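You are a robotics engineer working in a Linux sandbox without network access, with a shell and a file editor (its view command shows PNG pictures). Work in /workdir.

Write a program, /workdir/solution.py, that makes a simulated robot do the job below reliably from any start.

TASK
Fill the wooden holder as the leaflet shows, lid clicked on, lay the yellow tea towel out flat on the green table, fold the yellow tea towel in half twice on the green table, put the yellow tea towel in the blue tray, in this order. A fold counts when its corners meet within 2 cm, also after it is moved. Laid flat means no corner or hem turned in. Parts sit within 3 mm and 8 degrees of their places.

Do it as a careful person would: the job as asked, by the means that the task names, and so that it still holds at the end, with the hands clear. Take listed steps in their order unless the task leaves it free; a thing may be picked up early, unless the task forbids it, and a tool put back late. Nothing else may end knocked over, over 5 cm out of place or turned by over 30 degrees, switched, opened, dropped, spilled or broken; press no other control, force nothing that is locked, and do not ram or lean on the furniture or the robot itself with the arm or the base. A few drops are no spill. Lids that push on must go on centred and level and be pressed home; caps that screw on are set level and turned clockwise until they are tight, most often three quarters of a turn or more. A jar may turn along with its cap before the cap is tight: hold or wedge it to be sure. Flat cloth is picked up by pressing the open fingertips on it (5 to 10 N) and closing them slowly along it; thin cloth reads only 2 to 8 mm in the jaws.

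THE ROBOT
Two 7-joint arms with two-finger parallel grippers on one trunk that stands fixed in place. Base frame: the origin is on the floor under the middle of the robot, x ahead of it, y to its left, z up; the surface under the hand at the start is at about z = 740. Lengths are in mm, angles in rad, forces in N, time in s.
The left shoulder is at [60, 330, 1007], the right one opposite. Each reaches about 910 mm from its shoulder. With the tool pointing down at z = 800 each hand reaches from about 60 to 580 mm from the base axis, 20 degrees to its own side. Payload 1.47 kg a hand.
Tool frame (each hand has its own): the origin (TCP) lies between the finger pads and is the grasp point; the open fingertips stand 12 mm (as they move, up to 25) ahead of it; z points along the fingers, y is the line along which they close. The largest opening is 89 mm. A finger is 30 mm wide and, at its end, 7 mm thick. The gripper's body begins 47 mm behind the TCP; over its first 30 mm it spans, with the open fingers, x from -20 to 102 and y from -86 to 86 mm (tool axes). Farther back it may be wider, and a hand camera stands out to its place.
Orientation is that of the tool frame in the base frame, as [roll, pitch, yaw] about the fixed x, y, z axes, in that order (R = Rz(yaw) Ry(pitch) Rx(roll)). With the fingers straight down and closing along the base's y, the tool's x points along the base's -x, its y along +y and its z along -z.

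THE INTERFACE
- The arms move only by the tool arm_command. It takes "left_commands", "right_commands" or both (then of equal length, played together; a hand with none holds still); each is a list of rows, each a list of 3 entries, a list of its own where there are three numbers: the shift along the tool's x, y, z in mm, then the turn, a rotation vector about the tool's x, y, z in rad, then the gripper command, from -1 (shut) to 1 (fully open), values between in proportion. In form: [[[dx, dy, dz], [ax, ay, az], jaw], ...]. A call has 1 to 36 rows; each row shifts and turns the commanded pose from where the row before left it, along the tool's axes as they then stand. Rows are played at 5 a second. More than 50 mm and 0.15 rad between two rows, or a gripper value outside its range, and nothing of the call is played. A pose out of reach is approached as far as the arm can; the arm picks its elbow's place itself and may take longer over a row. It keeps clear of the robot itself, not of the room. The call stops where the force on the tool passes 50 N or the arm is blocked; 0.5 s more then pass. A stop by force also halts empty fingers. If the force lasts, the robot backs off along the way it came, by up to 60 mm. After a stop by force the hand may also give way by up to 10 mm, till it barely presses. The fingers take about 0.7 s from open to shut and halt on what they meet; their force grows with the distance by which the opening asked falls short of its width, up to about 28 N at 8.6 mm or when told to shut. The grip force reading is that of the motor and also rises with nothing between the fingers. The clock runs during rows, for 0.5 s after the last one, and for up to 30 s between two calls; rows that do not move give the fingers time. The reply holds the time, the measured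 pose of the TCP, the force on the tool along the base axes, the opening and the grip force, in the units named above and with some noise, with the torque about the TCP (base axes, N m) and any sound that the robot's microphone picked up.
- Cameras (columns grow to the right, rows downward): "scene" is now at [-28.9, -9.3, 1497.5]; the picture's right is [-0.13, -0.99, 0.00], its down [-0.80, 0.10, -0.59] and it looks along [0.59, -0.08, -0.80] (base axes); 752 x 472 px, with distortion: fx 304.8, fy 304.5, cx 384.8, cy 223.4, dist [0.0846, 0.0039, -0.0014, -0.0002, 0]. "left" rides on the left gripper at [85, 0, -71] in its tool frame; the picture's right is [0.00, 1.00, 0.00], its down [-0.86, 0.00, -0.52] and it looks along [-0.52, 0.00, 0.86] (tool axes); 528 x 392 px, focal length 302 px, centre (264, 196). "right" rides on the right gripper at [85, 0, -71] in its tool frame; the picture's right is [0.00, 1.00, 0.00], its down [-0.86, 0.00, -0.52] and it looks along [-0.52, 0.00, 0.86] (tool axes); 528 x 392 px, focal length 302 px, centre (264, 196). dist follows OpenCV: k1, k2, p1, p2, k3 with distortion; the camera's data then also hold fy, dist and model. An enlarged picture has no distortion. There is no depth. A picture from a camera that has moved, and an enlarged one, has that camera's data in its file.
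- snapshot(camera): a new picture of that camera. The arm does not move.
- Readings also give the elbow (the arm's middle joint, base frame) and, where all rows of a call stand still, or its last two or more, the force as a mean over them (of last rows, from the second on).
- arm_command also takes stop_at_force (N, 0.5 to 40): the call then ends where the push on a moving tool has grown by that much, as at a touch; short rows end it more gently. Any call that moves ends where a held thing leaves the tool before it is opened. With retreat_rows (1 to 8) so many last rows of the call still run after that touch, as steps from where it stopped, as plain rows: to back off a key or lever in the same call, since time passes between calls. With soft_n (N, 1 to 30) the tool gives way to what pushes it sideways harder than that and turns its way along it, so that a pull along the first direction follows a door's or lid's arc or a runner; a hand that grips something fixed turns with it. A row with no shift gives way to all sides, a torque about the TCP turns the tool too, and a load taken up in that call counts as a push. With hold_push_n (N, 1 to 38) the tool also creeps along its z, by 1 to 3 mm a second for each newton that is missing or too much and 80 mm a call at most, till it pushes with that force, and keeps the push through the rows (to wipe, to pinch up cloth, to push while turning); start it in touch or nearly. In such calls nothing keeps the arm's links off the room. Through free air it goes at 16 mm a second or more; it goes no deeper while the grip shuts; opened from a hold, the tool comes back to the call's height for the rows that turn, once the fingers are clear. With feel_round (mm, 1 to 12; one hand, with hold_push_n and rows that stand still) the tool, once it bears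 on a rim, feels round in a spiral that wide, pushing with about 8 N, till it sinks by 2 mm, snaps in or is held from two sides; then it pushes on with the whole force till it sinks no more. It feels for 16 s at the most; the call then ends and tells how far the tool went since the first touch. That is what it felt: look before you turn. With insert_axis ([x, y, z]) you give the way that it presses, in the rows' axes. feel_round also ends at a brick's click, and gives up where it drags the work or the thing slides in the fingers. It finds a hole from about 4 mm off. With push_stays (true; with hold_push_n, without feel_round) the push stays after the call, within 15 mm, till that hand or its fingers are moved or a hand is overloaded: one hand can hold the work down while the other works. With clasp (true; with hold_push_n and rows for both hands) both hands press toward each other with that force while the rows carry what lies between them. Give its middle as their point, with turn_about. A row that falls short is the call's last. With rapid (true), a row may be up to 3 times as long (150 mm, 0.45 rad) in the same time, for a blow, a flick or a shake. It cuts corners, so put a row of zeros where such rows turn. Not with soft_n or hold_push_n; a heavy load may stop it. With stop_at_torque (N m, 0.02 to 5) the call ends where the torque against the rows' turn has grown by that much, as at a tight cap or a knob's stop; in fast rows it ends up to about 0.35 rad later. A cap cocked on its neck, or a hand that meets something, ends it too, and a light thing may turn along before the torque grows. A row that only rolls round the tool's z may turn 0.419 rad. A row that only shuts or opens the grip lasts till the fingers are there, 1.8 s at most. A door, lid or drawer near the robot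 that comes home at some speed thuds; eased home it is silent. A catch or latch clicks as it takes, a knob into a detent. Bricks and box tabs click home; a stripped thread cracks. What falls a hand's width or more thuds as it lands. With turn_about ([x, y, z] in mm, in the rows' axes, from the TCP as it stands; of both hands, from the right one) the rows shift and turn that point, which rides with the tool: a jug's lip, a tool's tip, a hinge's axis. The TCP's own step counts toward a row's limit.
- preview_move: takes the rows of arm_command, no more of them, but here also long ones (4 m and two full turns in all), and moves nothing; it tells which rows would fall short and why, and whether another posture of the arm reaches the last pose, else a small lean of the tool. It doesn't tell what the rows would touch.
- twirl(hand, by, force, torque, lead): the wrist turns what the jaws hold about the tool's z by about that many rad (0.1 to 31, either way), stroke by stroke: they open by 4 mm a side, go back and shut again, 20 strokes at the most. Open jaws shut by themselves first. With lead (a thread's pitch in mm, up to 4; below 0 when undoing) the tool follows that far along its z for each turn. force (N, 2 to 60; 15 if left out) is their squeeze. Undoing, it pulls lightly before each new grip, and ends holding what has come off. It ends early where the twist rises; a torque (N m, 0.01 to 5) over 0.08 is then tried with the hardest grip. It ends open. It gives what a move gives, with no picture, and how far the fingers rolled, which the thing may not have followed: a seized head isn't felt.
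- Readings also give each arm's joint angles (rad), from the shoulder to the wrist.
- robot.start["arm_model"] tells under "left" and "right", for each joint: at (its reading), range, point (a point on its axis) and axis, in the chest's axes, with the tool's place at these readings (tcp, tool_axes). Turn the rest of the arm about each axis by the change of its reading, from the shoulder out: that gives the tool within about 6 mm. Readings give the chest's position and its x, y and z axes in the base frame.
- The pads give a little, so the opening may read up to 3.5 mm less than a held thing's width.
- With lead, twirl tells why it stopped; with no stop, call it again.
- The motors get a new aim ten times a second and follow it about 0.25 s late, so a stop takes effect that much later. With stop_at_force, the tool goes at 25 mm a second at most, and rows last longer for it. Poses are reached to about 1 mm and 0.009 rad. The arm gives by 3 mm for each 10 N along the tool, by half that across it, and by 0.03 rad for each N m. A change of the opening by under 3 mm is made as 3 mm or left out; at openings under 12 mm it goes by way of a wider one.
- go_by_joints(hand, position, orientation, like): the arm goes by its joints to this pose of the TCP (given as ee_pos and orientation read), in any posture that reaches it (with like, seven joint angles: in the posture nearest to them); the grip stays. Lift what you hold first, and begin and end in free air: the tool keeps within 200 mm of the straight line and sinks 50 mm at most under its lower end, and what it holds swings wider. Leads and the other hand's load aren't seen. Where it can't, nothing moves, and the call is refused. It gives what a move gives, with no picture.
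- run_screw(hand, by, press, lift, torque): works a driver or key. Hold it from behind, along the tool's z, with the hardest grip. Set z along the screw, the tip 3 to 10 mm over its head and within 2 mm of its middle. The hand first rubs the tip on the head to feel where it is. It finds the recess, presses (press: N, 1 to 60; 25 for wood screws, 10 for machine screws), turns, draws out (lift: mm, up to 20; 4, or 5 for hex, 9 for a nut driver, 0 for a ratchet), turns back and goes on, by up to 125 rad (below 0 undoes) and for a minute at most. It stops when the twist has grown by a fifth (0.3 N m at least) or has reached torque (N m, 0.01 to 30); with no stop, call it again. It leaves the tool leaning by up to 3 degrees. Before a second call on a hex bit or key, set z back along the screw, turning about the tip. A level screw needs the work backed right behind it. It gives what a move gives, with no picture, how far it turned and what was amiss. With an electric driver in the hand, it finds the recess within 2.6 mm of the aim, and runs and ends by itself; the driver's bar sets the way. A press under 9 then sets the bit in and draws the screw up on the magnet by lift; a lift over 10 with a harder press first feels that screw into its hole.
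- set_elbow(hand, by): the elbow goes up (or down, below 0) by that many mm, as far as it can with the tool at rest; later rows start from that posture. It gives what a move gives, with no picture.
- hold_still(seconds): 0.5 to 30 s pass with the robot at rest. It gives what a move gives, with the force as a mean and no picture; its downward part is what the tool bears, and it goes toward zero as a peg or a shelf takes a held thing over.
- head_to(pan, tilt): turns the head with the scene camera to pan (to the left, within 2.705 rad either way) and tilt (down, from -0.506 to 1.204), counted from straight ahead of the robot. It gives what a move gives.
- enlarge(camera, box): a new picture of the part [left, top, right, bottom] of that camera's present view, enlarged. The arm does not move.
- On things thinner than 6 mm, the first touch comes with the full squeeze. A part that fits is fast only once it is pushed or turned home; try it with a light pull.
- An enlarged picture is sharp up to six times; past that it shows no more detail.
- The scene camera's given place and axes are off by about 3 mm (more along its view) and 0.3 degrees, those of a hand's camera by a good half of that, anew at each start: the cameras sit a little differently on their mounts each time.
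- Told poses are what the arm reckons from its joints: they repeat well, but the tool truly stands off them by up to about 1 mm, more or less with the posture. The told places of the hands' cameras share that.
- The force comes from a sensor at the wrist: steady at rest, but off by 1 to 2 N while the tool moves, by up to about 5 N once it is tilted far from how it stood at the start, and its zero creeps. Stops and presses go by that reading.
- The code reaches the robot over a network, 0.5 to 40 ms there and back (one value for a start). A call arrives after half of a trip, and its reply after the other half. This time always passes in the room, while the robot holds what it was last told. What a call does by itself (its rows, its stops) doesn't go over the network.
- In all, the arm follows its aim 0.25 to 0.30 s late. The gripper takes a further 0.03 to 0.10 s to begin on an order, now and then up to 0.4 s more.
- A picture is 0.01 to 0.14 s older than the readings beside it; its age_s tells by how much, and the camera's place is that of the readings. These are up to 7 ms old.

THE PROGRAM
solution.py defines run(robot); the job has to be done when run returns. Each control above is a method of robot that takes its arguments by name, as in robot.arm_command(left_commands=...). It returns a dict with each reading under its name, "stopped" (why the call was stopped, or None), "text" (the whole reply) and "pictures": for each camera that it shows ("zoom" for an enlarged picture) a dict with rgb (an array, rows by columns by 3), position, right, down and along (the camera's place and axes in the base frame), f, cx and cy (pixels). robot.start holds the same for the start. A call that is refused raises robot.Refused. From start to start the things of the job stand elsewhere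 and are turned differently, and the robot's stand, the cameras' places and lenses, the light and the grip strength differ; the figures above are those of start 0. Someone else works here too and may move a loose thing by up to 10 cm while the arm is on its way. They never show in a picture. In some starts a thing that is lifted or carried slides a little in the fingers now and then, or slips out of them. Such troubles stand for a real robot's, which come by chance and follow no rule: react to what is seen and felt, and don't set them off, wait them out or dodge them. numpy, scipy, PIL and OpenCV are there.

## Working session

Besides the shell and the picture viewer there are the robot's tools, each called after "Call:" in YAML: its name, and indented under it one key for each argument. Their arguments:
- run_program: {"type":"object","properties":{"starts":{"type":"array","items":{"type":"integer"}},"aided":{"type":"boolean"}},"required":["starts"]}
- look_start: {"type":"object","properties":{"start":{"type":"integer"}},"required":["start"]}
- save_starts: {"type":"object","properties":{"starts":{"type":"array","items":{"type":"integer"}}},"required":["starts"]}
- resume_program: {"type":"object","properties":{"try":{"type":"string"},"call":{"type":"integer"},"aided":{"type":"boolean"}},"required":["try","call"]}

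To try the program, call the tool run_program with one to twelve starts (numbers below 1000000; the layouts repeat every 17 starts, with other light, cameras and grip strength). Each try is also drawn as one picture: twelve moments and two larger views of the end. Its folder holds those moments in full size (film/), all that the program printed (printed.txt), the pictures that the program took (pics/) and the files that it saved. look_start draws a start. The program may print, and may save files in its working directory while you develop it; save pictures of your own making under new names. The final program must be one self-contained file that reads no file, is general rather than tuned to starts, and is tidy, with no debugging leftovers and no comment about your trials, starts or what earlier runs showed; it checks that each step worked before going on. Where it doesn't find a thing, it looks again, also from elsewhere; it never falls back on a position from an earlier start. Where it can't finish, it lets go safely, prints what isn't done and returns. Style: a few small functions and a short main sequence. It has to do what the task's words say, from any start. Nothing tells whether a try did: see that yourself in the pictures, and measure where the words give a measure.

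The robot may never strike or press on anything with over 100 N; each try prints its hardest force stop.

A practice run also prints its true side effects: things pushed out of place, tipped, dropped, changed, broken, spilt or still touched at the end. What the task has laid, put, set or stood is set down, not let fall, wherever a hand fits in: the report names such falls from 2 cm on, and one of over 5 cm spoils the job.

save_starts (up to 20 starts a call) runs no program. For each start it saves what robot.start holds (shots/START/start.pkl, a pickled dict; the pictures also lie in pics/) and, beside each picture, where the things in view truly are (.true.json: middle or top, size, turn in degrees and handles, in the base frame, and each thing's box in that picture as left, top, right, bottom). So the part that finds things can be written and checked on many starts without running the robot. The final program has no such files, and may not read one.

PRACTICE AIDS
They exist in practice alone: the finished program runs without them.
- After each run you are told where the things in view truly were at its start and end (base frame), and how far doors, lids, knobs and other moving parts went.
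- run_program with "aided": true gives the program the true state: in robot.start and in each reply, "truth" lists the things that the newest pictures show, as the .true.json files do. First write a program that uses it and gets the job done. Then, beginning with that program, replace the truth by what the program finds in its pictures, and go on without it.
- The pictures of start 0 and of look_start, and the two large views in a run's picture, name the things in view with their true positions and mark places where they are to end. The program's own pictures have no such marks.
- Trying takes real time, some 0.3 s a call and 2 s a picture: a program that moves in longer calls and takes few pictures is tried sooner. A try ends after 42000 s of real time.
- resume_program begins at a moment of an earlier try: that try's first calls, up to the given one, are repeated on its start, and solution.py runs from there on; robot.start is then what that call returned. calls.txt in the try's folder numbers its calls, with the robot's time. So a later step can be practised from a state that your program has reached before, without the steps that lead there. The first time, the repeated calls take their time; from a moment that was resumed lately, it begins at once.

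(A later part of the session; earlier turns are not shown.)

```bash
cd /workdir; cat dev/towel.py | head -420
```

```text
# ---------------------------------------------------------------- handling the towel

RNG = np.random.default_rng()
TRY = dict()
TRAY = np.array([299.0, 229.0])
PRESS = 8  # the force with which fingertips bear on the cloth
HIGH = 470  # held at this height, the towel hangs free
DRAW = 38  # how far the halved towel is drawn along for its second fold


def pinch_pose(hand, xy, turns, gap, least_pitch=0.0, later=0.0):
    """The effort and the hand's pose with the fingertips down at xy, at the easiest of these headings.

    The wrist must have room to turn on by `later`.
    """
    ahead, choices = bearing(hand, xy), []
    for turn, penalty in turns:
        twist = wrap(turn - ahead)
        way, most = heading(turn) * np.sign(np.cos(twist)), max(abs(twist), abs(twist + later))
        for pitch in np.arange(least_pitch, 0.66 * (most < 2.55), 0.05):
            place = at_height(xy + 12 * np.sin(pitch) * way, TABLE + 15 * np.sin(pitch))
            p = tips_at(pose(xy, 0, ahead + twist, pitch * way), place, gap)
            if in_reach(hand, raised(p, 50)):
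                choices.append((pitch * (4 if np.cos(twist) > 0 else 8) + penalty + 0.3 * most, p))
                break
    return min(choices, key=lambda choice: choice[0], default=(np.inf, None))


def along(line, leeway=0):
    """The hand's headings for a ridge along the line, or askew by so many steps, each with its penalty."""
    return [(line + flip + skew, abs(skew)) for flip in (0, np.pi) for skew in np.arange(-leeway, leeway + 1) * np.pi / 12]


@dataclass
class Spot:
    """A place for a pinch."""
    xy: np.ndarray
    outward: float  # heading of the ridge that the fingers make, toward the towel's edge
    gap: float
    quality: float = 1.0


def spot_inside(corner):
    """The pinch for a place of the outline. Heaped cloth seems to reach farther from the head than it does."""
    true = corner.quality > TRUE_CORNER
    inset = 31 if true else 36 + 20 * max(np.cos(corner.outward - angle_of(corner.xy)), 0)
    return Spot(corner.xy - inset * heading(corner.outward), corner.outward, 46 if true else 56, corner.quality)


def spot_on_hem(hem, end, distance):
    """The pinch with the ridge along a hem, so far from its first (0) or last (1) point and facing that end."""
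    k = len(hem.points) - 1 - distance if end else distance
    way = angle_of(np.diff(hem.points[max(k - 22, 0):k + 23][[0, -1]], axis=0)[0])
    return Spot(hem.points[k] + 30 * heading(way + np.pi / 2), way + np.pi * (not end), 40)


@dataclass
class Hold:
    """A way to take the towel."""
    worth: float
    spots: dict
    poses: dict = None  # for a hem: the hands' poses, to pinch it at once
    cornered: tuple = ()  # the hands that hold a true corner
    same_face: bool = False  # whether the hem is laid down with the same face up, and so not turned over


def passing_room(spots):
    """How far to its own side the nearer hand stays from the other arm; below zero where the arms cross."""
    near, far = sorted(spots, key=lambda hand: spots[hand].xy[0])
    return SIDE[near] * turned(spots[near].xy - SHOULDER[far], -bearing(far, spots[far].xy))[1]


def giving_way(hand, xy, other):
    """The lean of a hand that makes room for the other arm, which reaches past it."""
    crowding = np.clip(2 - SIDE[hand] * (xy[1] - other[1]) / 100, 0, 1) * np.clip((other[0] - xy[0]) / 100, 0, 1)
    room = np.clip((np.linalg.norm(xy - SHOULDER[hand]) - 265) / 247, 0, 1)  # the wrist cannot come nearer to the shoulder
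    return min(0.6 * crowding, np.arcsin(room)) * heading(bearing(hand, xy))


class Towel:
    """Spreads, folds and carries the towel."""

    def __init__(self, rig, table, holder):
        self.rig, self.table, self.front = rig, table, table[0][0]
        self.lane = placed(holder, prism(box(*HOLDER[:2]), 0, 0))[:, 1].min() - 70  # the left hand's way past the holder
        self.grid = Map(table[0] - 40, table[1] + 40, 4)
        self.free, self.tray, self.missed = np.ones(self.grid.shape, bool), None, []
        self.turned_over = False  # whether it was last laid with the held hem on top, which then opens as it hangs
        self.stage = 0  # how many are done of: laid flat, folded once, folded twice, put away
        self.rounds = 50  # how many more times it may be lifted to spread it
        self.creased = False  # whether its far side is a fold, which looks like a hem
        self.nudged = False  # whether the tray has been pushed aside, which is done once at most
        self.twist = {}  # for each hand that holds cloth: its heading less that of the way out from the other hand

    def observe(self, tag="observe"):
        """The towel as the head sees it with the empty hands out of the way."""
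        rig = self.rig
        rig.clear_hands()
        whole, cloth = rig.seek(self.spot_cloth, "towel")
        self.tray = self.spot_tray(whole) or self.tray or rig.seek(self.spot_tray, "tray")[1]
        self.update_map(whole, cloth)
        frame = cloth.frame()
        close = rig.close_view("scene", whole, at_height(frame.mean(0) + 1.15 * (frame - frame.mean(0)), TABLE))
        cloth = self.cloth_in(close, frame.min(0) - 40, frame.max(0) + 40)
        self.update_map(close, cloth)
        towel_note(tag, close, cloth)
        return cloth

    def spot_cloth(self, view):
        cloth = Cloth(view, self.table[0] - [0, 40], self.table[1] + [0, 40], 2.5)
        return cloth if cloth.area > 5000 else None

    def spot_tray(self, view):
        """The tray's middle and heading, if the view shows about all of it."""
        grid = self.grid
        blue = largest_patch(ndimage.binary_opening(grid.layer(view, colours(view)["blue"], TABLE + 22) > 0.5))
        if blue.sum() * grid.cell ** 2 < 0.85 * TRAY.prod():
            return None
        frame = cv2.boxPoints(cv2.minAreaRect(np.float32(grid.xy[blue]))).astype(float)
        long_side = max(frame[1] - frame[0], frame[2] - frame[1], key=np.linalg.norm)
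        return frame.mean(0), wrap(angle_of(long_side), np.pi)

    def update_map(self, view, cloth):
        """Notes where the table is free. What the towel hides stays as it was."""
        grid, (low, high) = self.grid, self.table
        bare = ndimage.distance_transform_edt(cloth.grid.value(cloth.mask, grid.xy) < 0.5) > 3
        bare &= grid.layer(view, np.ones(view.rgb.shape[:2]), TABLE) > 0.5
        self.free[bare] = grid.layer(view, colours(view)["green"], TABLE)[bare] > 0.5
        inside = np.minimum(grid.xy - low, high - grid.xy).min(-1)
        free = ~ndimage.binary_opening(~self.free, np.ones((4, 4))) | (inside < 10)
        self.clear = (ndimage.distance_transform_edt(free) - ndimage.distance_transform_edt(~free)) * grid.cell
        self.room = np.minimum(self.clear, inside)
        self.clear = np.maximum(self.clear, self.depth_in_tray(grid.xy) - 12)  # fingers have room in the tray too

    def depth_in_tray(self, points):
        middle, turn = self.tray
        return (TRAY / 2 - abs(turned(points - middle, -turn))).min(-1)

    def cloth_in(self, view, low, high):
        return Cloth(view, np.maximum(low, [self.front - 10, -np.inf]), high)

    def leeway(self, middles, turn, length, width):
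        """How far rectangles with these middles stay from things and from the table's edges."""
        points = np.stack(np.meshgrid(np.linspace(-0.5, 0.5, 25) * length, np.linspace(-0.5, 0.5, 13) * width), -1)
        return self.grid.value(self.room, np.reshape(middles, (-1, 1, 2)) + turned(points.reshape(-1, 2), turn)).min(1)

    def place_for(self, length, width, turns=np.radians(np.arange(-12, 13, 2)), aside=None):
        """Middle and heading of a free place near the table's front, with the length running away from the robot."""
        middles = Map((self.front + length / 2, -250), (self.front + length / 2 + 90, 250), 5).xy.reshape(-1, 2)
        choices = []
        for turn in turns:
            clear = self.leeway(middles, turn, length, width)
            score = np.minimum(clear, 15) + 0.15 * np.minimum(clear, 50) - 0.2 * middles[:, 0] - 30 * abs(turn)
            score -= 0.03 * abs(middles[:, 1] + 200 * turn) if aside is None else 0.06 * abs(middles[:, 1] - aside)
            score -= 0.3 * np.maximum(np.linalg.norm(middles + turned([75, 112], turn) - SHOULDER["left"], axis=1) - 780, 0)
            choices.append((score.max(), middles[score.argmax()], turn, clear[score.argmax()]))
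        note("place", *max(choices, key=lambda choice: choice[0])[1:])
        return max(choices, key=lambda choice: choice[0])[1:3]

    def is_cramped(self):
        """Whether the open towel would not fit beside the tray with a little room to spare."""
        size = TOWEL[0], TOWEL[1] + 30
        place, slant = self.place_for(*size)
        return self.depth_in_tray(along_sides(place + turned(box(*size), slant), 10)[0]).max() > -2

    def nudge_tray(self):
        """Pushes the tray's end that stands out a few centimetres aside."""
        rig, hand, (middle, turn) = self.rig, "right", self.tray
        lever = np.clip(350 * turn, -100, 100)
        start, end = middle + turned([[lever, -78], [lever, -134 - 0.15 * abs(lever)]], turn)
        p = tips_at(upright(hand, end, TABLE + 60, turn), at_height(start, TABLE + 14), 0)
        rig.move({hand: [raised(p, 120), raised(p, 30)]}, gap=0, rest=1)
        if not rig.move({hand: p}, step=8, stop_at_force=4):
            rig.move({hand: p + np.r_[end - start, 0, 0, 0, 0]}, step=6, stop_at_force=15)
            self.nudged = True
        note("NUDGED", self.tray, rig.pose(hand) - p, rig.force(hand))

    # -- holding

    def holding(self, hand, xy, z, outward, lean=(0, 0)):
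        """The pose at which the held place is there, with its outer side turned that way."""
        now, ahead = self.rig.pose(hand)[3], bearing(hand, xy)
        turn = now + wrap(outward + self.twist[hand] - now)
        p = upright(hand, xy, TABLE + z + 25, ahead + np.clip(turn - ahead, -2.6, 2.6), lean)
        return tips_at(p, at_height(xy, TABLE + z), 0)

    def tips(self, hand):
        return placed(self.rig.pose(hand), [0, 0, -finger_reach(0)]) - [0, 0, TABLE]

    def holds(self, hand):
        return self.rig.width(hand) > 0.5

    def carry(self, goals, step=25, **options):
        """Moves hands that hold cloth, and checks that they still do."""
        stopped = self.rig.move(goals, step=step, **options)
        if not all(map(self.holds, self.twist)):
            note("LOST", [self.rig.width(hand) for hand in self.twist], self.rig.state["stopped"])
            raise Lost
        if stopped and "stop_at_force" not in options:
            note("stopped", str(self.rig.state["stopped"])[:200])

    def edge(self):
        """How the two hands stand: the middle's x, y and height, the heading from right to left, the spacing."""
        left, right = self.tips("left"), self.tips("right")
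        line = np.pi / 2 + wrap(angle_of(left - right) - np.pi / 2)
        return np.array([*(left + right) / 2, line, np.linalg.norm(left - right)])

    def sweep(self, edges, step=25, tilts=None, nod=0.0, **options):
        """Takes the two hands through a list of edges. The fingers tilt toward each other, and nod toward the robot."""
        stops, goals = [self.edge()], {hand: [] for hand in SIDE}
        for edge in np.array(edges, float):
            count = 1 + int(np.linalg.norm((edge - stops[-1]) * [1, 1, 1, 300, 0]) / 75)
            stops += list(np.linspace(stops[-1], edge, count + 1)[1:])
        for (k, (x, y, z, line, spacing)), (hand, side) in product(enumerate(stops[1:], 1), SIDE.items()):
            own, other = [x, y] + side * spacing / 2 * np.outer([1, -1], heading(line))
            if tilts:
                lean = tilts[hand] * unit(other - own) + nod * k / (len(stops) - 1) * heading(line + np.pi / 2)
            else:
                lean = giving_way(hand, own, other) + np.clip((245 - spacing) / 150, 0, 0.4) * unit(other - own)
            goals[hand].append(self.holding(hand, own, z, line + (side - 1) * np.pi / 2, lean))
        self.carry(goals, step, **options)

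    def touch(self, poses, gap):
        """Sets the fingertips on the cloth."""
        rig = self.rig
        for hand, p in poses.items():
            rig.move({hand: raised(p, 30)}, gap=gap, step=25, rest=1)
            if np.linalg.norm(rig.pose(hand)[:2] - p[:2]) > 10:
                note("NOT REACHED", hand, rig.pose(hand) - p, rig.state["text"][-200:])
                raise Lost
            rig.move({hand: raised(p, -8)}, step=5, stop_at_force=4)
        if any(rig.pose(hand)[2] > p[2] + 18 for hand, p in poses.items()):
            note("NOT DOWN", [rig.pose(hand)[2] - p[2] for hand, p in poses.items()])
            raise Lost

    def gather(self, outwards, gap, until=0, drift=(0, 0)):
        """Closes fingertips that touch the cloth along it, while the hands go `drift` far for each step of a finger.

        From the gap `until` on, the fingers shut clear of the table.
        """
        rig = self.rig
        steps = [(np.r_[np.multiply(drift, (now - gap) / 2), finger_reach(now) - finger_reach(gap), 0, 0, 0], now)
                 for now in [*np.linspace(gap, until, 10), until]]
        rig.play({hand: [(rig.pose(hand) + shift, now) for shift, now in steps] for hand in outwards}, hold_push_n=PRESS)
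        if until:
            rig.move({hand: raised(rig.pose(hand), 6) for hand in outwards})
            rig.move({hand: rig.pose(hand) for hand in outwards}, gap=0, rest=1)
        rig.move({hand: raised(rig.pose(hand), 16) for hand in outwards}, step=8)
        self.twist.update({hand: rig.pose(hand)[3] - outward for hand, outward in outwards.items()})
        note("PINCHED", "+".join(outwards), gap, until, PRESS, "ok" if all(map(self.holds, outwards)) else "EMPTY", [rig.width(hand) for hand in outwards], *[rig.pose(hand)[3:] for hand in outwards])
        if not all(self.holds(hand) and rig.width(hand) < 25 for hand in outwards):
            self.release(gap, outwards)
            raise Lost

    def release(self, gap=50, hands=SIDE):
        """Opens the fingers that hold cloth and lifts them off it."""
        rig, hands = self.rig, [hand for hand in hands if self.twist.pop(hand, None) is not None]
        if hands:
            note("   release at", [self.tips(hand) for hand in hands])
            rig.move({hand: rig.pose(hand) for hand in hands}, gap=gap, rest=2)
            rig.move({hand: raised(rig.pose(hand), 60) for hand in hands}, step=30)

    def put_down(self):
        """After a mishap, lets whatever is still held sink onto the free middle of the table."""
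        self.release(hands=[hand for hand in self.twist if not self.holds(hand)])
        if any(self.tips(hand)[2] > 60 or self.tips(hand)[0] < self.front for hand in self.twist):
            for hand in SIDE.keys() - self.twist.keys():
                self.rig.park(hand)
            y, ways = self.place_for(*TOWEL)[0][1], {}
            for hand in self.twist:
                own = y + 110 * SIDE[hand] * (len(self.twist) - 1)
                stops = [(self.tips(hand)[:2], 480), ((self.front + 300, own), 480), ((self.front + 150, own), 30)]
                ways[hand] = [self.holding(hand, xy, z, SIDE[hand] * np.pi / 2) for xy, z in stops]
            self.rig.move(ways, step=25)
        self.release()

    # -- spreading

    def hindrance(self, spot, p):
        """What speaks against a pinch: things or the table's edge by the fingers, and misses at that place."""
        fingers = spot.xy + np.outer([-1, 0, 1], (spot.gap / 2 + 4) * heading(p[3] + np.pi / 2))
        cramped = self.grid.value(self.clear, fingers).min() < 13 or fingers[:, 0].min() < self.front + 6
        return 60 * cramped + 15 * sum(np.linalg.norm(spot.xy - xy) < 30 for xy in self.missed)

    def plan(self, hand, spot):
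        """The effort and the pose of a pinch from which the hand can turn the ridge to its own side."""
        true = spot.quality > TRUE_CORNER
        effort, p = pinch_pose(hand, spot.xy, along(spot.outward, 1 if true else 3), spot.gap,
                               later=true * wrap(SIDE[hand] * np.pi / 2 - spot.outward))
        return (effort, p) if p is None else (effort + self.hindrance(spot, p), p)

    def loose_holds(self, cloth, chance):
        """Ways to take any places of the outline: far apart, and best of all a true corner for the left hand."""
        depth = ndimage.distance_transform_edt(cloth.mask) * cloth.grid.cell
        spots = [spot for spot in map(spot_inside, cloth.places()) if cloth.grid.value(depth, spot.xy[None])[0] > 12]
        worth = {(hand, k): 0.7 * np.tanh(3 * spot.quality) - 0.15 * self.plan(hand, spot)[0] + chance * RNG.random()
                 for hand in SIDE for k, spot in enumerate(spots)}
        for (hand, k), value in worth.items():
            yield Hold(value - 2.5, {hand: spots[k]})
        for (i, a), (j, b) in permutations(enumerate(spots), 2):
            pair, apart = {"left": a, "right": b}, np.linalg.norm(a.xy - b.xy)
            if apart > 185 and passing_room(pair) > 40:
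                value = 1.5 * (a.quality > TRUE_CORNER) + 0.003 * min(apart, 330) + 0.004 * min(passing_room(pair), 160)
                yield Hold(value + worth["left", i] + worth["right", j] - 1.4, pair)

    def hem_poses(self, spots):
        """The effort and the poses for two pinches on a hem, with the hands' cameras on the same side."""
        (near, far), room = sorted(spots, key=lambda hand: spots[hand].xy[0]), passing_room(spots)
        pitch = 0.4 * (spots[far].xy[0] - spots[near].xy[0] > 130 and room < 230)
        later, choices = wrap(np.pi / 2 - angle_of(spots["left"].xy - spots["right"].xy)), [(np.inf, None)]
        for flip in (0, np.pi) if room > 110 else ():
            plans = {hand: pinch_pose(hand, spot.xy, [(spot.outward + flip + np.pi * (hand == "left"), flip / 8)],
                                      spot.gap, pitch * (hand == near), later) for hand, spot in spots.items()}
            if all(p is not None for _, p in plans.values()):
                effort = sum(effort + self.hindrance(spots[hand], p) for hand, (effort, p) in plans.items())
                choices.append((effort, {hand: plans[hand][1] for hand in (near, far)}))
        return min(choices, key=lambda choice: choice[0])

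    def hem_holds(self, hem, chance):
        """Ways to take a hem: best of all a whole short one, by true corners, the left one first."""
        length, luck = len(hem.points), chance * RNG.random()
        for same_face, span in product((True, False), (300, 260, 225, 200)):
            ends = {"left": int(same_face), "right": int(not same_face)}
            first = "right" if hem.cornered[ends["right"]] > hem.cornered[ends["left"]] else "left"
            second, span = OTHER[first], min(span, length - (24 if hem.cornered[ends[OTHER[first]]] else 8))
            spots = {first: spot_on_hem(hem, ends[first], 24), second: spot_on_hem(hem, ends[second], length - span)}
            effort, poses = self.hem_poses(spots)
            if span > 192 and poses:
                cornered = [hand for hand in SIDE if hem.cornered[ends[hand]] and (hand == first or length - span < 30)]
                faces_away = same_face and hem.points[-1, 1] - hem.points[0, 1] > 0.75 * length  # as it was let go
                worth = [0, 3 + same_face if "left" in cornered else 1.5, 3.3 + 3 * same_face][len(cornered)]
                worth += 2.5 * (abs(length - TOWEL[1]) < 19) - (9 if self.creased else 3.5) * faces_away
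                yield Hold(worth + span / 130 - 0.15 * effort + luck, spots, poses, cornered, same_face)

    def choose_hold(self, cloth, chance):
        holds = [*self.loose_holds(cloth, chance), *(hold for hem in cloth.hems() for hold in self.hem_holds(hem, 3 * chance))]
        hold = max(holds, key=lambda hold: hold.worth, default=None)
        if hold is None or hold.worth == -np.inf:
            raise Trouble("the towel is out of reach")
        hold_note(hold)
        return hold

    def pinch_hem(self, hold):
        for hand, p in hold.poses.items():
            self.rig.move({hand: [upright(hand, p, TABLE + 140, p[3], p[4:]), raised(p, 40)]}, gap=hold.spots[hand].gap)
        self.missed += [spot.xy for spot in hold.spots.values()]
        self.touch(hold.poses, hold.spots["left"].gap)
        self.gather({hand: spot.outward for hand, spot in hold.spots.items()}, hold.spots["left"].gap)

    def pinch_spots(self, spots):
        """Pinches up places of the towel, the nearer one first."""
        for hand in sorted(spots, key=lambda hand: spots[hand].xy[0]):
            spot = spots[hand]
            p, outward = self.plan(hand, spot)[1], spot.outward
            self.rig.move({hand: upright(hand, p, TABLE + 140, p[3])}, gap=spot.gap)
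            self.missed.append(spot.xy)
            self.touch({hand: p}, spot.gap)
            self.gather({hand: outward}, spot.gap)
            self.missed.pop()
            if spot.quality < TRUE_CORNER:
                self.twist[hand], outward = -1.3 * SIDE[hand], SIDE[hand] * np.pi / 2
            if len(self.twist) < len(spots):
                lean = giving_way(hand, spot.xy, spots[OTHER[hand]].xy) - [0, 0.2 * SIDE[hand]]
                self.carry({hand: self.holding(hand, spot.xy, 22, outward, lean)})

    def hang(self, stretch):
        """Lifts the towel, and pulls it taut between the hands if need be; tells how far it hangs down."""
        x, y, _, line, spacing = self.edge()
        spacing, high = max(spacing - 8, 180 * stretch), [self.front + 130, min(self.lane - 140, -40), HIGH, np.pi / 2]
        self.sweep([[x, y, 200, line, spacing], [*high, spacing]], 30, rest=3)
        if stretch:
            self.sweep([[*high, 540]], 5, stop_at_force=2.5)
            self.sweep([[*high, self.edge()[4] - 6]])
        view, drops = self.rig.view("scene"), np.arange(100, HIGH, 5)
        points = np.stack(np.broadcast_arrays(high[0], high[1] + np.arange(-150, 151, 10), TABLE + HIGH - drops[:, None]), -1)
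        seen = (sample(colours(view)["yellow"], view.pixels(points)) > 0.5).sum(1) > 1
        towel_peek(self.rig, "stretched", self.edge()[4], drops[seen].max(initial=100), view=view)
        return drops[seen].max(initial=100)

    def lay_forward(self, middle, turn, length, tilts=None, nod=0.0):
        """Draws what hangs from the hands over the table's front edge, so that it comes to lie behind them."""
        line, spacing, ahead = turn + np.pi / 2, self.edge()[4], heading(turn)
        start, end = middle - (middle[0] - self.front + 70) / ahead[0] * ahead, middle + (length / 2 - 28) * ahead
        tips = end + turned(box(110, spacing + 50), turn)
        low = 16 if self.grid.value(self.room, tips).min() > 0 else 42
        self.sweep([[*start, min(length + 30, HIGH), line, spacing], [*start, length / 2, line, spacing]], 30, tilts, rest=2)
        self.sweep([[*(end - 60 * ahead), low + 30, line, spacing], [*end, low, line, spacing]], 20, tilts, nod)

    def lay_flat(self):
        """Lays the hanging towel down from its free hem on, till the held hem hangs over the table's front edge.

        When it is slid forward from there, the edge straightens what the pinches have creased.
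        """
        middle, turn = self.place_for(*TOWEL)
        line, spacing, ahead = turn + np.pi / 2, self.edge()[4], heading(turn)
        brink = middle - (middle[0] - self.front) / ahead[0] * ahead
        end = (-70, -15) if self.front > 310 else (-55, 25)  # the trunk leaves less room before a near table
        way = [[*(brink + far * ahead), z, line, spacing] for far, z in [(370, HIGH), (370, 415), (290, 375), (-50, 26), end]]
        self.sweep(way[:1], rest=4)
        self.sweep(way[1:], 15)
        self.release()

    def slide(self, cloth):
        """Slides the open towel to its place, under the shut fingertips of both hands."""
        rig, (old, turn), (new, goal) = self.rig, cloth.lie(), self.place_for(*TOWEL)
        ahead, poses, shifts = np.clip((new - old)[0], -75, 75), {}, {}
        for hand, side in SIDE.items():
            start, end = old + turned([ahead, 112 * side], turn), new + turned([ahead, 112 * side], goal)
            p = upright(hand, max(start, end, key=lambda xy: np.linalg.norm(xy - SHOULDER[hand])), TABLE + 60)
            poses[hand] = tips_at(p, at_height(start, TABLE + 15 * np.linalg.norm(p[4:])), 0)
            shifts[hand] = np.r_[end - start, 0, goal - turn, 0, 0]
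        rig.move({hand: [raised(p, 130), raised(p, 40)] for hand, p in poses.items()}, gap=0)
        self.touch(poses, 0)
        rig.move({hand: rig.pose(hand) for hand in SIDE}, rest=2, hold_push_n=PRESS)
        rig.move({hand: rig.pose(hand) + shifts[hand] for hand in SIDE}, step=10, hold_push_n=PRESS)
        note("SLID", new - old, goal - turn, [rig.pose(hand) - poses[hand] for hand in SIDE], [rig.force(hand) for hand in SIDE], [p[4] for p in poses.values()])
        rig.move({hand: raised(rig.pose(hand), 60) for hand in SIDE}, step=20)
```

```bash
cd /workdir; sed -n 420,615p dev/towel.py; cat dev/e24.py
```

```text
    def settle(self):
        """Looks at the towel, and slides it to its place if it lies open but over the edge or against something."""
        cloth = self.observe()
        for _ in range(3):
            if not cloth.is_open(self.front):
                break
            now, best = (self.leeway(*place, *TOWEL)[0] for place in (cloth.lie(), self.place_for(*TOWEL)))
            note("leeway", now, best)
            if now > min(4, best - 5):
                break
            self.slide(cloth)
            cloth = self.observe()
        return cloth

    def open_out(self, hold, ready):
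        """Lifts the towel and lays it out, handy for the next hold; if it is ready for that, flat in its place."""
        self.pinch_hem(hold) if hold.poses else self.pinch_spots(hold.spots)
        self.missed, self.creased = [], False
        if len(self.twist) == 1:
            hand, = self.twist
            self.carry({hand: self.holding(hand, self.tips(hand)[:2], 200, SIDE[hand] * np.pi / 2)})
            return self.put_down()
        drop = self.hang(stretch=not hold.poses)
        if ready and drop > 350 and len(hold.cornered) == 2 and not hold.same_face:
            note("released")
            return self.lay_flat()
        if hold.poses and hold.cornered and drop > 350:
            length, lane, turn = TOWEL[0], 85, -0.12
        elif hold.poses and "left" in hold.cornered:
            length, lane, turn = TOWEL[1], 5, -0.25
        else:
            length, lane, turn = min(drop + 70, TOWEL[0]), 140, 0
        left = np.array([self.front + 300, min(lane, self.lane)])
        self.lay_forward(left + turned([length / 2 - 262, -self.edge()[4] / 2], turn), turn, length)
        self.release()
        self.turned_over = bool(hold.poses) and not hold.same_face

    def spread(self):
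        """Works from any place to a corner and along the hems to a short one, and by that lays the towel out flat."""
        self.stage = 0
        for attempt in range(self.rounds):
            try:
                cloth = self.settle()
                if cloth.is_folded(0) and cloth.tips()[:, 0].min() > self.front - 6:
                    self.stage, self.rounds = 1, self.rounds - attempt
                    return cloth
                if attempt and not self.nudged and self.is_cramped():
                    self.nudge_tray()
                    cloth = self.settle()
                if TAP.t > TRY.get("limit", 1e9): break
                ready, self.turned_over = self.turned_over and cloth.area > 0.88 * np.prod(TOWEL), False
                self.open_out(self.choose_hold(cloth, min(0.04 * attempt, 0.6)), ready)
            except Lost:
                self.put_down()
        raise Trouble("the towel does not lie flat")

    # -- folding

    def aim(self, hand, side, p):
        """Finds the middle of a side again with the hand's camera, and corrects the pose p for it."""
        if p is None:
            note("NOT IN REACH")
            raise Lost
        above = upright(hand, p, TABLE + 280, p[3])
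        self.rig.move({hand: above - np.r_[200 * above[4:], 0, 0, 0, 0]}, gap=FULL_GAP, rest=1)
        view = self.rig.view(hand)
        xy = self.cloth_in(view, side.xy - 290, side.xy + 290).middle_of(side)
        note("side", hand, side.xy, None if xy is None else xy - side.xy, side.outward, *towel_state())
        keep("side", view, xy=side.xy, outward=side.outward, truth=TAP.truth.get("yellow tea towel"))
        if xy is None:
            note("NOT THERE")
            raise Lost
        return p + np.r_[xy - side.xy, 0, 0, 0, 0]

    def hover(self, hand, side, inset, gap, turns, pitch=0.0):
        """Brings the open fingers over a place so far in from and along a side's middle; gives the pose for the pinch."""
        xy = side.xy + turned([-inset[0], inset[1]], side.outward)
        p = self.aim(hand, side, pinch_pose(hand, xy, turns, gap, pitch)[1])
        self.rig.move({hand: raised(p, 40)}, gap=gap, step=30)
        return p

    def halve(self, cloth):
        """The first fold. It is laid a little askew, so that the arms can pass each other for the second."""
        sides = {"left": cloth.sides()[3], "right": cloth.sides()[1]}
        self.touch({hand: self.hover(hand, side, (26, 0), 36, along(side.outward)) for hand, side in sides.items()}, 36)
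        self.gather({hand: side.outward for hand, side in sides.items()}, 36)
        x, y, _, line, spacing = self.edge()
        self.sweep([[x, y, TOWEL[0] / 2 + 30, line, spacing]], 15, rest=2)
        towel_peek(self.rig, "draped", spacing)
        middle, turn = self.place_for(TOWEL[0] / 2 + DRAW, TOWEL[1], [-0.2])
        self.lay_forward(middle - DRAW / 2 * heading(turn), turn, TOWEL[0] / 2)
        self.release(30)

    def take_loop(self, crease):
        """Draws the halved towel along by its crease, so that it rises in a loop, and takes that by its faces at the hems.

        A pinch would draw the upper layer in farther than the lower one.
        """
        rig, xy, ahead = self.rig, self.tips("right")[:2], heading(crease)
        self.carry({"right": [self.holding("right", xy + far * ahead, 50, crease) for far in (0, DRAW - 10)]}, 10, rest=1)
        p = pinch_pose("left", self.tips("right")[:2] - 163 * ahead, along(crease), 74, 0.3)[1]
        if p is None:
            raise Lost
        rig.move({"left": [upright("left", p, TABLE + 140, p[3], p[4:]), raised(p, 60), raised(p, 10)]}, gap=74, step=25, rest=1)
        hand_peek(rig, "left", "around")
        tips = placed(raised(p, 10), [0, 0, -finger_reach(74)])
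        rig.play({"left": [(tips_at(p, tips, gap), gap) for gap in (60, 46, 30, 30)]})
        rig.move({hand: rig.pose(hand) + np.r_[10 * ahead, 0, 0, 0, 0] for hand in SIDE}, step=10, rest=1)
        p = raised(rig.pose("left"), 4)
        rig.play({"left": [(p, gap) for gap in (30, 30, 0, 0)]})
        self.twist["left"] = p[3] - crease - np.pi
        hand_peek(rig, "left", "shut")

    def quarter(self, cloth):
        """The second fold, across the first."""
        crease, gap, tilts = cloth.sides()[2], 78, {"left": 0.18, "right": 0.0}
        self.touch({"right": self.hover("right", crease, (26, 0), gap, along(crease.outward))}, gap)
        self.gather({"right": crease.outward}, gap, 14)
        self.take_loop(crease.outward)
        x, y, _, line, spacing = self.edge()
        self.sweep([[x, y, 50, line, spacing]], 8, tilts)
        self.sweep([[x, y, 175, line, spacing]], 15, tilts)
        self.sweep([[x - 50, y, 190, np.pi / 2, spacing]], 20, tilts, rest=2)
        towel_peek(self.rig, "draped", spacing)
        place = self.place_for(TOWEL[1] / 2 + 40, TOWEL[0] / 2, [0], self.tray[0][1] + 310)
        self.lay_forward(*place, TOWEL[1] / 2, tilts, 0.5)
        self.release(30)

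    # -- putting it away

    def jut(self, cloth):
        """Turns and slides the folded towel under the fingertips, till its hems stand out over the table's front edge."""
        rig, hand, middle = self.rig, "right", cloth.tips().mean(0)
        end = cloth.sides()[3].xy if TRY["feature"] == "end" else cloth.tips()[0]
        goal = np.array([self.front - TRY["over"], max(middle[1], -100)])
        swing = wrap(np.pi - angle_of(end - middle))
        p = tips_at(upright(hand, middle, TABLE + 60, cloth.sides()[2].outward), at_height(middle, TABLE + 4), FULL_GAP)
        rig.move({hand: raised(p, 130)}, gap=FULL_GAP)
        self.touch({hand: p}, FULL_GAP)
        rig.move({hand: rig.pose(hand)}, rest=2, hold_push_n=TRY["push"])
        shift = goal + [np.linalg.norm(end - middle), 0] - middle
        rig.move({hand: [rig.pose(hand) + [0, shift[1], 0, swing, 0, 0], rig.pose(hand) + [*shift, 0, swing, 0, 0]]}, step=8, hold_push_n=TRY["push"])
        rig.move({hand: raised(rig.pose(hand), 60)}, step=20)
        note("front", self.front, goal)
        towel_close(rig, "gathered", goal + [100, 0])
        return goal

    def put_away(self, cloth):
        rig, hand, (tray, turn) = self.rig, "right", self.tray
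        y, tilt = self.jut(cloth)[1] + TRY["aside"], TRY["tilt"]

        def scoop(xy, z, gap, outward=np.pi, tilt=tilt):
            way = heading(outward)
            middle = at_height(xy, TABLE + z) - gap / 2 * np.r_[np.cos(tilt) * way, -np.sin(tilt)]
            return tips_at(pose(xy, 0, outward - np.pi / 2, -tilt * way), middle, gap)
        x = self.front - 7
        rig.move({hand: [scoop((x - 60, y), 80, 80, tilt=0.5), scoop((x - 45, y), -30, 80), scoop((x, y), -45, 80)]}, gap=80, step=20, rest=1)
        hand_peek(rig, hand, "under")
        rig.move({hand: scoop((x, y), 2, 80)}, step=8, rest=1)
        hand_peek(rig, hand, "raised")
        rig.play({hand: [(scoop((x, y), 2, gap), gap) for gap in (66, 52, 38, 24, 12, 0, 0, 0)]})
        self.twist[hand] = -np.pi / 2
        hand_peek(rig, hand, "shut")
        self.carry({hand: [scoop((x + far, y), z, 0, tilt=nod) for far, z, nod in TRY["peel"]]}, 15, rest=1)
        towel_close(rig, "carried", np.array([x + 150, y]))
        outward = np.pi + turn + TRY["slant"]
        way = heading(outward)
        for leg in TRY["way"]:
            self.carry({hand: [scoop(tray + far * way, z, 0, outward, nod) for far, z, nod in leg]}, 15, rest=1)
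            towel_close(rig, "carried", tray)
        far, z, nod = leg[-1]
        rig.play({hand: [(scoop(tray + (far + gap) * way, z + gap / 2, gap, outward, nod), gap) for gap in (8, 16, 24, 32, 40, 40)]})
        self.release(40)

    def is_put_away(self, cloth):
        """Whether the towel is in the tray and has kept its folded size. Its top seems farther from the head than it is."""
        note("in tray?", self.depth_in_tray(cloth.outline()).min(), cloth.area)
        return self.depth_in_tray(cloth.outline()).min() > -25 and 24000 < cloth.area < 44000

    def tidy(self):
        """Spreads the towel, folds it twice and puts it away, going on each time from what is seen of it."""
        cloth = self.spread()
        for _ in range(24):
            note("STAGE", self.stage)
            try:
                (self.halve, self.quarter, self.put_away)[self.stage - 1](cloth)
                self.stage += 1
            except Lost:
                self.put_down()
            cloth, self.creased = self.observe(("observe", "fold1", "fold2", "tray")[self.stage - 1]), True
            if self.stage == 4 and self.is_put_away(cloth):
                return
            if self.stage == 4 or not cloth.is_folded(self.stage - 1):
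                cloth = self.spread()
        raise Trouble("the towel does not take its folds")
def run(robot):
    robot = Tap(robot); rig = Rig(robot)
    TRY.update(V); note('VARIANT', V)
    rig.parked = set(SIDE); rig.scene_error = np.array(V.get("err", [2.99, 2.47, -4.56]))
    table = find_table(rig.view('scene'))
    th = robot.truth['wooden holder']
    t = Towel(rig, table, pose(th['centre'][:2], TABLE, np.radians(th['yaw'])))
    try:
        t.quarter(t.observe('fold1'))
        c = t.observe('fold2'); c.is_folded(2)
        t.put_away(c)
        t.is_put_away(t.observe('tray'))
    except (Trouble, Lost) as e:
        note('TROUBLE', repr(e))
    note('real', time.time()-robot.t0)
V = dict(gap=74, inset=(54, 0), slant=0, aim=(28, 0), peel=[(25, 80), (90, 180)], smooth=0.7, push=5,
         way=[[(-190, 185, 0), (-170, 150, 0)], [(-110, 115, 0), (-15, 45, 0.2)], [(-25, 14, 0.2), (-25, 12, 0)]])
```

```bash
cd /workdir; cat dev/cloth.py; cat dev/fit.py
```

```text
# ---------------------------------------------------------------- seeing the towel

TOWEL = (450.0, 315.0)
TRUE_CORNER = 0.35  # from this quality on, a pointed place is most likely a corner of the hems


class Lost(Exception):
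    """The towel is not in the fingers, or not where it should be."""


@dataclass
class Corner:
    xy: np.ndarray
    outward: float  # heading of its tip
    quality: float  # near 1 for a corner of the hems that lies flat and bare


@dataclass
class Hem:
    points: np.ndarray  # a millimetre apart, with the cloth on their left
    cornered: list  # whether the first point is a true corner, and whether the last is


def evenly(points):
    """Points a millimetre apart along a line."""
    run = np.r_[0, np.linalg.norm(np.diff(points, axis=0), axis=1).cumsum()]
    return np.column_stack([np.interp(np.arange(run[-1]), run, column) for column in points.T])


class Cloth:
    """What a picture shows of the towel, laid onto the table's level."""

    def __init__(self, view, low, high, cell=1.25):
        self.grid = grid = Map(low, high, cell)
        colour, (red, blue) = colours(view), tints(view)

        def layer(image):
            return grid.layer(view, image, TABLE + 1)

        yellow = ndimage.binary_opening(layer(colour["yellow"]) > 0.5, iterations=round(2.5 / cell))
        near_yellow = ndimage.distance_transform_edt(~yellow) * cell < 13
        white = layer((red > -0.14) & (blue > -0.14)) > 0.5
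        paper = ndimage.binary_dilation(white & ~near_yellow, iterations=round(18 / cell), mask=white)
        self.ground = (layer(colour["green"] | colour["blue"]) > 0.5) | paper
        cloth = (layer((red > -0.14) & (red < 0.5)) > 0.5) & near_yellow & ~paper
        self.mask = ndimage.binary_fill_holes(largest_patch(ndimage.binary_opening(cloth, iterations=2)))
        self.area = self.mask.sum() * grid.cell ** 2
        self.light = np.log(layer(view.rgb[..., 0]) + 6)
        along_x, along_y = np.gradient(ndimage.gaussian_filter(layer(blue), 1))
        self.weave = (along_x + 1j * along_y) ** 4 / (along_x ** 2 + along_y ** 2 + 1e-9)
        self.corners = self.find_corners() if self.area > 1000 and cell < 2 else []

    def outline(self):
        """Points around the towel, counterclockwise and a millimetre apart."""
        cells = max(cv2.findContours(np.uint8(self.mask), cv2.RETR_EXTERNAL, cv2.CHAIN_APPROX_NONE)[0], key=len)
        points = ndimage.gaussian_filter1d(self.grid.xy[cells[:, 0, 1], cells[:, 0, 0]], 1.5, axis=0, mode="wrap")
        return evenly(points[::int(np.sign(cv2.contourArea(np.float32(points), oriented=True)))])

    def find_corners(self):
        """The pointed places of the outline, the most corner-like first."""
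        points = self.outline()
        back, ahead = np.roll(points, 25, axis=0) - points, np.roll(points, -25, axis=0) - points
        depth = np.linalg.norm(back + ahead, axis=1) * self.grid.value(self.mask, points + (back + ahead) / 3)
        tips = np.flatnonzero((depth > 14) & (depth == ndimage.maximum_filter1d(depth, 41, mode="wrap")))
        return sorted((self.judge(np.roll(points, -tip, axis=0)) for tip in tips), key=lambda corner: -corner.quality)

    def judge(self, points):
        """Rates the first of the outline's points: straight hems at a right angle, square to the check, no creases."""
        hems = points[6:42], points[:-42:-1][5:]
        ways = [unit(hem[18:].mean(0) - hem[:18].mean(0)) for hem in hems]
        normals = np.array([turned(way, np.pi / 2) for way in ways])
        crooked = max(np.std(hem @ normal) for hem, normal in zip(hems, normals))
        skew, outward = np.arcsin(ways[0] @ ways[1]), angle_of(-ways[0] - ways[1])
        xy = np.linalg.lstsq(normals, [hem.mean(0) @ normal for hem, normal in zip(hems, normals)], rcond=None)[0]
        if np.linalg.norm(xy - points[0]) > 8:
            xy = points[0]
        inside = self.grid.filled(xy + np.array([[5, 5], [48, 5], [38, 38], [5, 48]]) @ ways) & self.mask
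        if inside.sum() < 100:
            return Corner(points[0], outward, 0.0)
        square = -(self.weave[inside].sum() * np.exp(-4j * outward)).real / abs(self.weave[inside]).sum()
        bare = self.grid.value(self.ground, xy + np.vstack([np.outer(np.arange(0, 40, 4), a) - 6 * b
                                                            for a, b in (ways, ways[::-1])])).mean()
        faults = [crooked / 1.0, skew / 0.35, (1 - square) / 0.5, self.light[inside].std() / 0.12, (1 - bare) / 0.3]
        corner = Corner(xy, outward, 1 / (1 + np.sum(np.square(faults))))
        corner.faults = np.array(faults)
        return corner

    def places(self):
        """The corners, and further places all along the outline."""
        points = self.outline()
        across = turned(np.roll(points, 15, axis=0) - np.roll(points, -15, axis=0), np.pi / 2)
        across *= np.sign(np.sum(across * (points - points.mean(0))))
        return self.corners + [Corner(xy, angle_of(way), 0.0) for xy, way in zip(points[::70], across[::70])]

    def frame(self):
        """The corners of the smallest rectangle around the towel."""
        return cv2.boxPoints(cv2.minAreaRect(np.float32(self.grid.xy[self.mask]))).astype(float)

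    def hems(self):
        """Stretches of the outline that are straight and run with the check."""
        points = self.outline()
        back, ahead = points - np.roll(points, 18, axis=0), np.roll(points, -18, axis=0) - points
        way, bend = angle_of((back + ahead).T), wrap(angle_of(ahead.T) - angle_of(back.T))
        inside = points + 26 * heading(way + np.pi / 2).T
        core = self.weave * ndimage.binary_erosion(self.mask, iterations=3)
        real, imaginary, weight = (self.grid.value(ndimage.gaussian_filter(layer, 15 / self.grid.cell), inside)
                                   for layer in (core.real, core.imag, abs(core)))
        even = (abs(bend) < 0.45) & (((real + 1j * imaginary) * np.exp(-4j * way)).real > 0.15 * weight)
        points, even = (np.roll(values, -abs(bend).argmax(), axis=0) for values in (points, even))
        hems = []
        for run, in ndimage.find_objects(ndimage.label(even)[0]):
            if run.stop - run.start > 150:
                ends = [self.corner_near(end) for end in points[run][[0, -1]]]
                line = np.vstack([ends[0].xy, points[run][::8], ends[1].xy])
                hems.append(Hem(evenly(line), [end.quality > TRUE_CORNER for end in ends]))
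        return hems

    def corner_near(self, xy):
        return next((corner for corner in self.corners if np.linalg.norm(corner.xy - xy) < 30), Corner(xy, 0.0, 0.0))

    def tips(self):
        """The outline's four outermost points in the order near left, near right, far right, far left."""
        frame, points = self.frame(), self.outline()
        ways = [unit(unit(frame[k] - frame[k - 1]) + unit(frame[k] - frame[k - 3])) for k in range(4)]
        ways.sort(key=lambda way: (angle_of(way) - np.pi / 2) % (2 * np.pi))
        return np.array([points[np.argmax(points @ way)] for way in ways])

    def lengths(self):
        """Lengths of the near, right, far and left side."""
        return np.linalg.norm(self.tips() - np.roll(self.tips(), -1, axis=0), axis=1)

    def sides(self):
        """The middles of the near, right, far and left side."""
        middles = (self.tips() + np.roll(self.tips(), -1, axis=0)) / 2
        return [Corner(xy, angle_of(xy - middles[k - 2]), 1.0) for k, xy in enumerate(middles)]

    def middle_of(self, side):
        """Where this picture shows the middle of the side; None if it is not near that place."""
        depth, along = turned(self.grid.xy[self.mask] - side.xy, -side.outward).T
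        hem = depth[abs(along) < 15].max(initial=-np.inf)
        if abs(hem) > 35:
            return None
        band = along[(depth < hem - 20) & (depth > hem - 70)]
        shift, length = band.mean(), np.sqrt(12) * band.std()
        note("   band", length, shift)
        if length > TOWEL[0] - 30:  # a long side's slack is in its far half, where it was let go
            shift -= np.sin(side.outward) * (458 - length) / 2
        return side.xy + turned([hem, shift], side.outward) if abs(shift) < 25 else None

    def lie(self):
        """Middle and heading of the open towel, going by its far hem and its long sides."""
        near, far = self.tips().reshape(2, 2, 2).mean(1)
        return far - TOWEL[0] / 2 * unit(far - near), angle_of(far - near)

    def is_open(self, front):
        """Whether the towel lies open lengthwise; its near hem may hang over the table's front edge."""
        near, right, far, left = self.lengths()
        least = np.where(self.tips()[:2, 0] < front, 300, TOWEL[0] - 16)
        wide = abs(far - TOWEL[1]) < 18 and abs(near - TOWEL[1]) < 30
        return wide and ([left, right] > least).all() and self.area > 0.95 * TOWEL[1] * (left + right) / 2

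    def wrinkles(self):
        """The area that is shaded by creases."""
        inner, light = ndimage.distance_transform_edt(self.mask) * self.grid.cell > 12, ndimage.gaussian_filter(self.light, 0.7)
        return ((ndimage.grey_closing(light, 11) - light)[inner] > 0.08).sum() * self.grid.cell ** 2

    def is_folded(self, times):
        """Whether the towel looks as it should after so many folds: its size, neat corners where the hems meet, no creases.

        Corners that miss each other by 2 cm make the hems' side that much longer, or a folded side half as much.
        """
        least, most, corners, quality = [((299, 434, 299, 434), (331, 466, 331, 466), 4, 0.15),
                                         ((299, 210, 288, 210), (329, 234, 329, 234), 2, 0.4),
                                         ((200, 138, 200, 138), (236, 172, 236, 172), 1, 0.33)][times]
        sized = (least < self.lengths()).all() and (self.lengths() < most).all()
        neat = all(self.corner_near(tip).quality > quality for tip in self.tips()[:corners])
        note("folded?", times, sized, [round(float(self.corner_near(tip).quality), 2) for tip in self.tips()], self.wrinkles())
        return sized and neat and self.area > 0.94 * np.prod(TOWEL) / 2 ** times and (times == 0 or self.wrinkles() < 100)


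# ---------------------------------------------------------------- fitting shapes to pictures

def circle(radius, count=40):
    return radius * heading(np.arange(count) * 2 * np.pi / count).T


def box(length, width):
    return np.array([[1, 1], [-1, 1], [-1, -1], [1, -1]]) * [length / 2, width / 2]


def prism(outline, low, high):
    return np.vstack([at_height(outline, low), at_height(outline, high)])


def along_sides(corners, spacing):
    """Points along a closed polygon, and the direction of the side at each."""
    points, ways = [], []
    for a, b in zip(corners, np.roll(corners, -1, axis=0)):
        count = max(1, int(np.linalg.norm(b - a) / spacing))
        points += [a + (b - a) * (k + 0.5) / count for k in range(count)]
        ways += [unit(b - a)] * count
    return np.array(points), np.array(ways)


def covered(view, points, solids, margin):
    """Which points lie, in the picture, within margin pixels of one of the convex solids."""
    hulls = [cv2.convexHull(view.pixels(solid).astype(np.float32)) for solid in solids]
    return np.array([any(cv2.pointPolygonTest(hull, (float(u), float(v)), True) > -margin for hull in hulls)
                     for u, v in view.pixels(points)], bool)


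def silhouette(view, p, solids):
    """Points and directions along the outline of convex solids at pose p, in their own frame."""
    points, ways = [], []
    for k, solid in enumerate(solids):
        order = cv2.convexHull(view.pixels(placed(p, solid)).astype(np.float32), clockwise=True, returnPoints=False)
        on, way = along_sides(solid[order[:, 0]], 1.5)
        free = ~covered(view, placed(p, on), [placed(p, other) for other in solids[:k] + solids[k + 1:]], 3)
        points.append(on[free])
        ways.append(way[free])
    return np.vstack(points), np.vstack(ways)


def sample(image, pixels):
    """The image at the pixels; NaN outside of it."""
    pixels = np.asarray(pixels, np.float32)
    flat = pixels.reshape(-1, pixels.shape[-2], 2)
    values = cv2.remap(np.float32(image), flat[..., 0], flat[..., 1], cv2.INTER_LINEAR, borderValue=(np.nan,) * 4)
    return values.reshape(pixels.shape[:-1] + image.shape[2:])


def find_edges(view, image, points, ways, reach):
    """Near each point, the pixel where the image drops most from the left of the way to its right."""
    pixels = view.pixels(points)
    tangent = view.pixels(points + ways * 0.1) - pixels
    normal = tangent[:, ::-1] * [-1, 1] / (np.linalg.norm(tangent, axis=1, keepdims=True) + 1e-9)
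    span = reach * view.focal[0] / np.linalg.norm(points.mean(0) - view.eye) + 1.5
    offsets = np.arange(-span - 1, span + 1.01, 0.25)
    profile = sample(image, pixels[:, None] + offsets[:, None] * normal[:, None])
    drop = np.nan_to_num(profile[:, :-8] - profile[:, 8:])
    best = (drop * (1 - 0.4 * (offsets[4:-4] / span) ** 2)).argmax(1)
    around = np.clip(best[:, None] + np.arange(-6, 7), 0, drop.shape[1] - 1)
    peak = np.take_along_axis(drop, around, 1)
    weight = np.maximum(peak - 0.6 * peak[:, 6:7], 0) + 1e-9
    shift = (weight * offsets[4:-4][around]).sum(1) / weight.sum(1)
    return pixels + shift[:, None] * normal, normal, peak[:, 6], np.isfinite(profile).all(1)


def fit_pose(view, edges, guess, leeway, blinds=(), reaches=(5, 3, 1.5, 0.8), slack=0.2):
    """Shifts a model till its edges lie on the picture's; gives its pose and the share of edges that agree.

    edges(p) lists (image, points, directions); leeway is how far each of the six numbers may be off.
    """
    p, free = guess.copy(), np.array(leeway) > 0
    scale = view.focal[0] / np.linalg.norm(guess[:3] - view.eye)
    for reach in reaches:
        found = []
        for image, points, ways in edges(p):
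            pixels, normals, strength, inside = find_edges(view, image, placed(p, points), ways @ frame(p).T, reach)
            seen = inside & ~covered(view, placed(p, points), blinds, 0)
            found.append(np.column_stack([points, pixels, normals, strength])[seen])
        found = np.vstack(found)
        clear = found[found[:, 7] > 4]
        if len(clear) < 12:
            return guess, 0.0

        def misses(values):
            p[free] = values
            return ((view.pixels(placed(p, clear[:, :3])) - clear[:, 3:5]) * clear[:, 5:7]).sum(1) / scale

        def cost(values):
            soft = misses(values) / (0.2 * reach)
            soft = np.sign(soft) * np.sqrt(np.log1p(soft ** 2))
            return np.concatenate([soft, (values - guess[free]) / np.array(leeway)[free]])

        off = misses(least_squares(cost, p[free], x_scale=np.array(leeway)[free], max_nfev=15).x)
    return p, (abs(off) < slack + 0.4 / scale).sum() / len(found)


def channel(view, weights):
    return cv2.GaussianBlur(view.rgb.astype(np.float32) @ np.float32(weights), (0, 0), 0.8)
```

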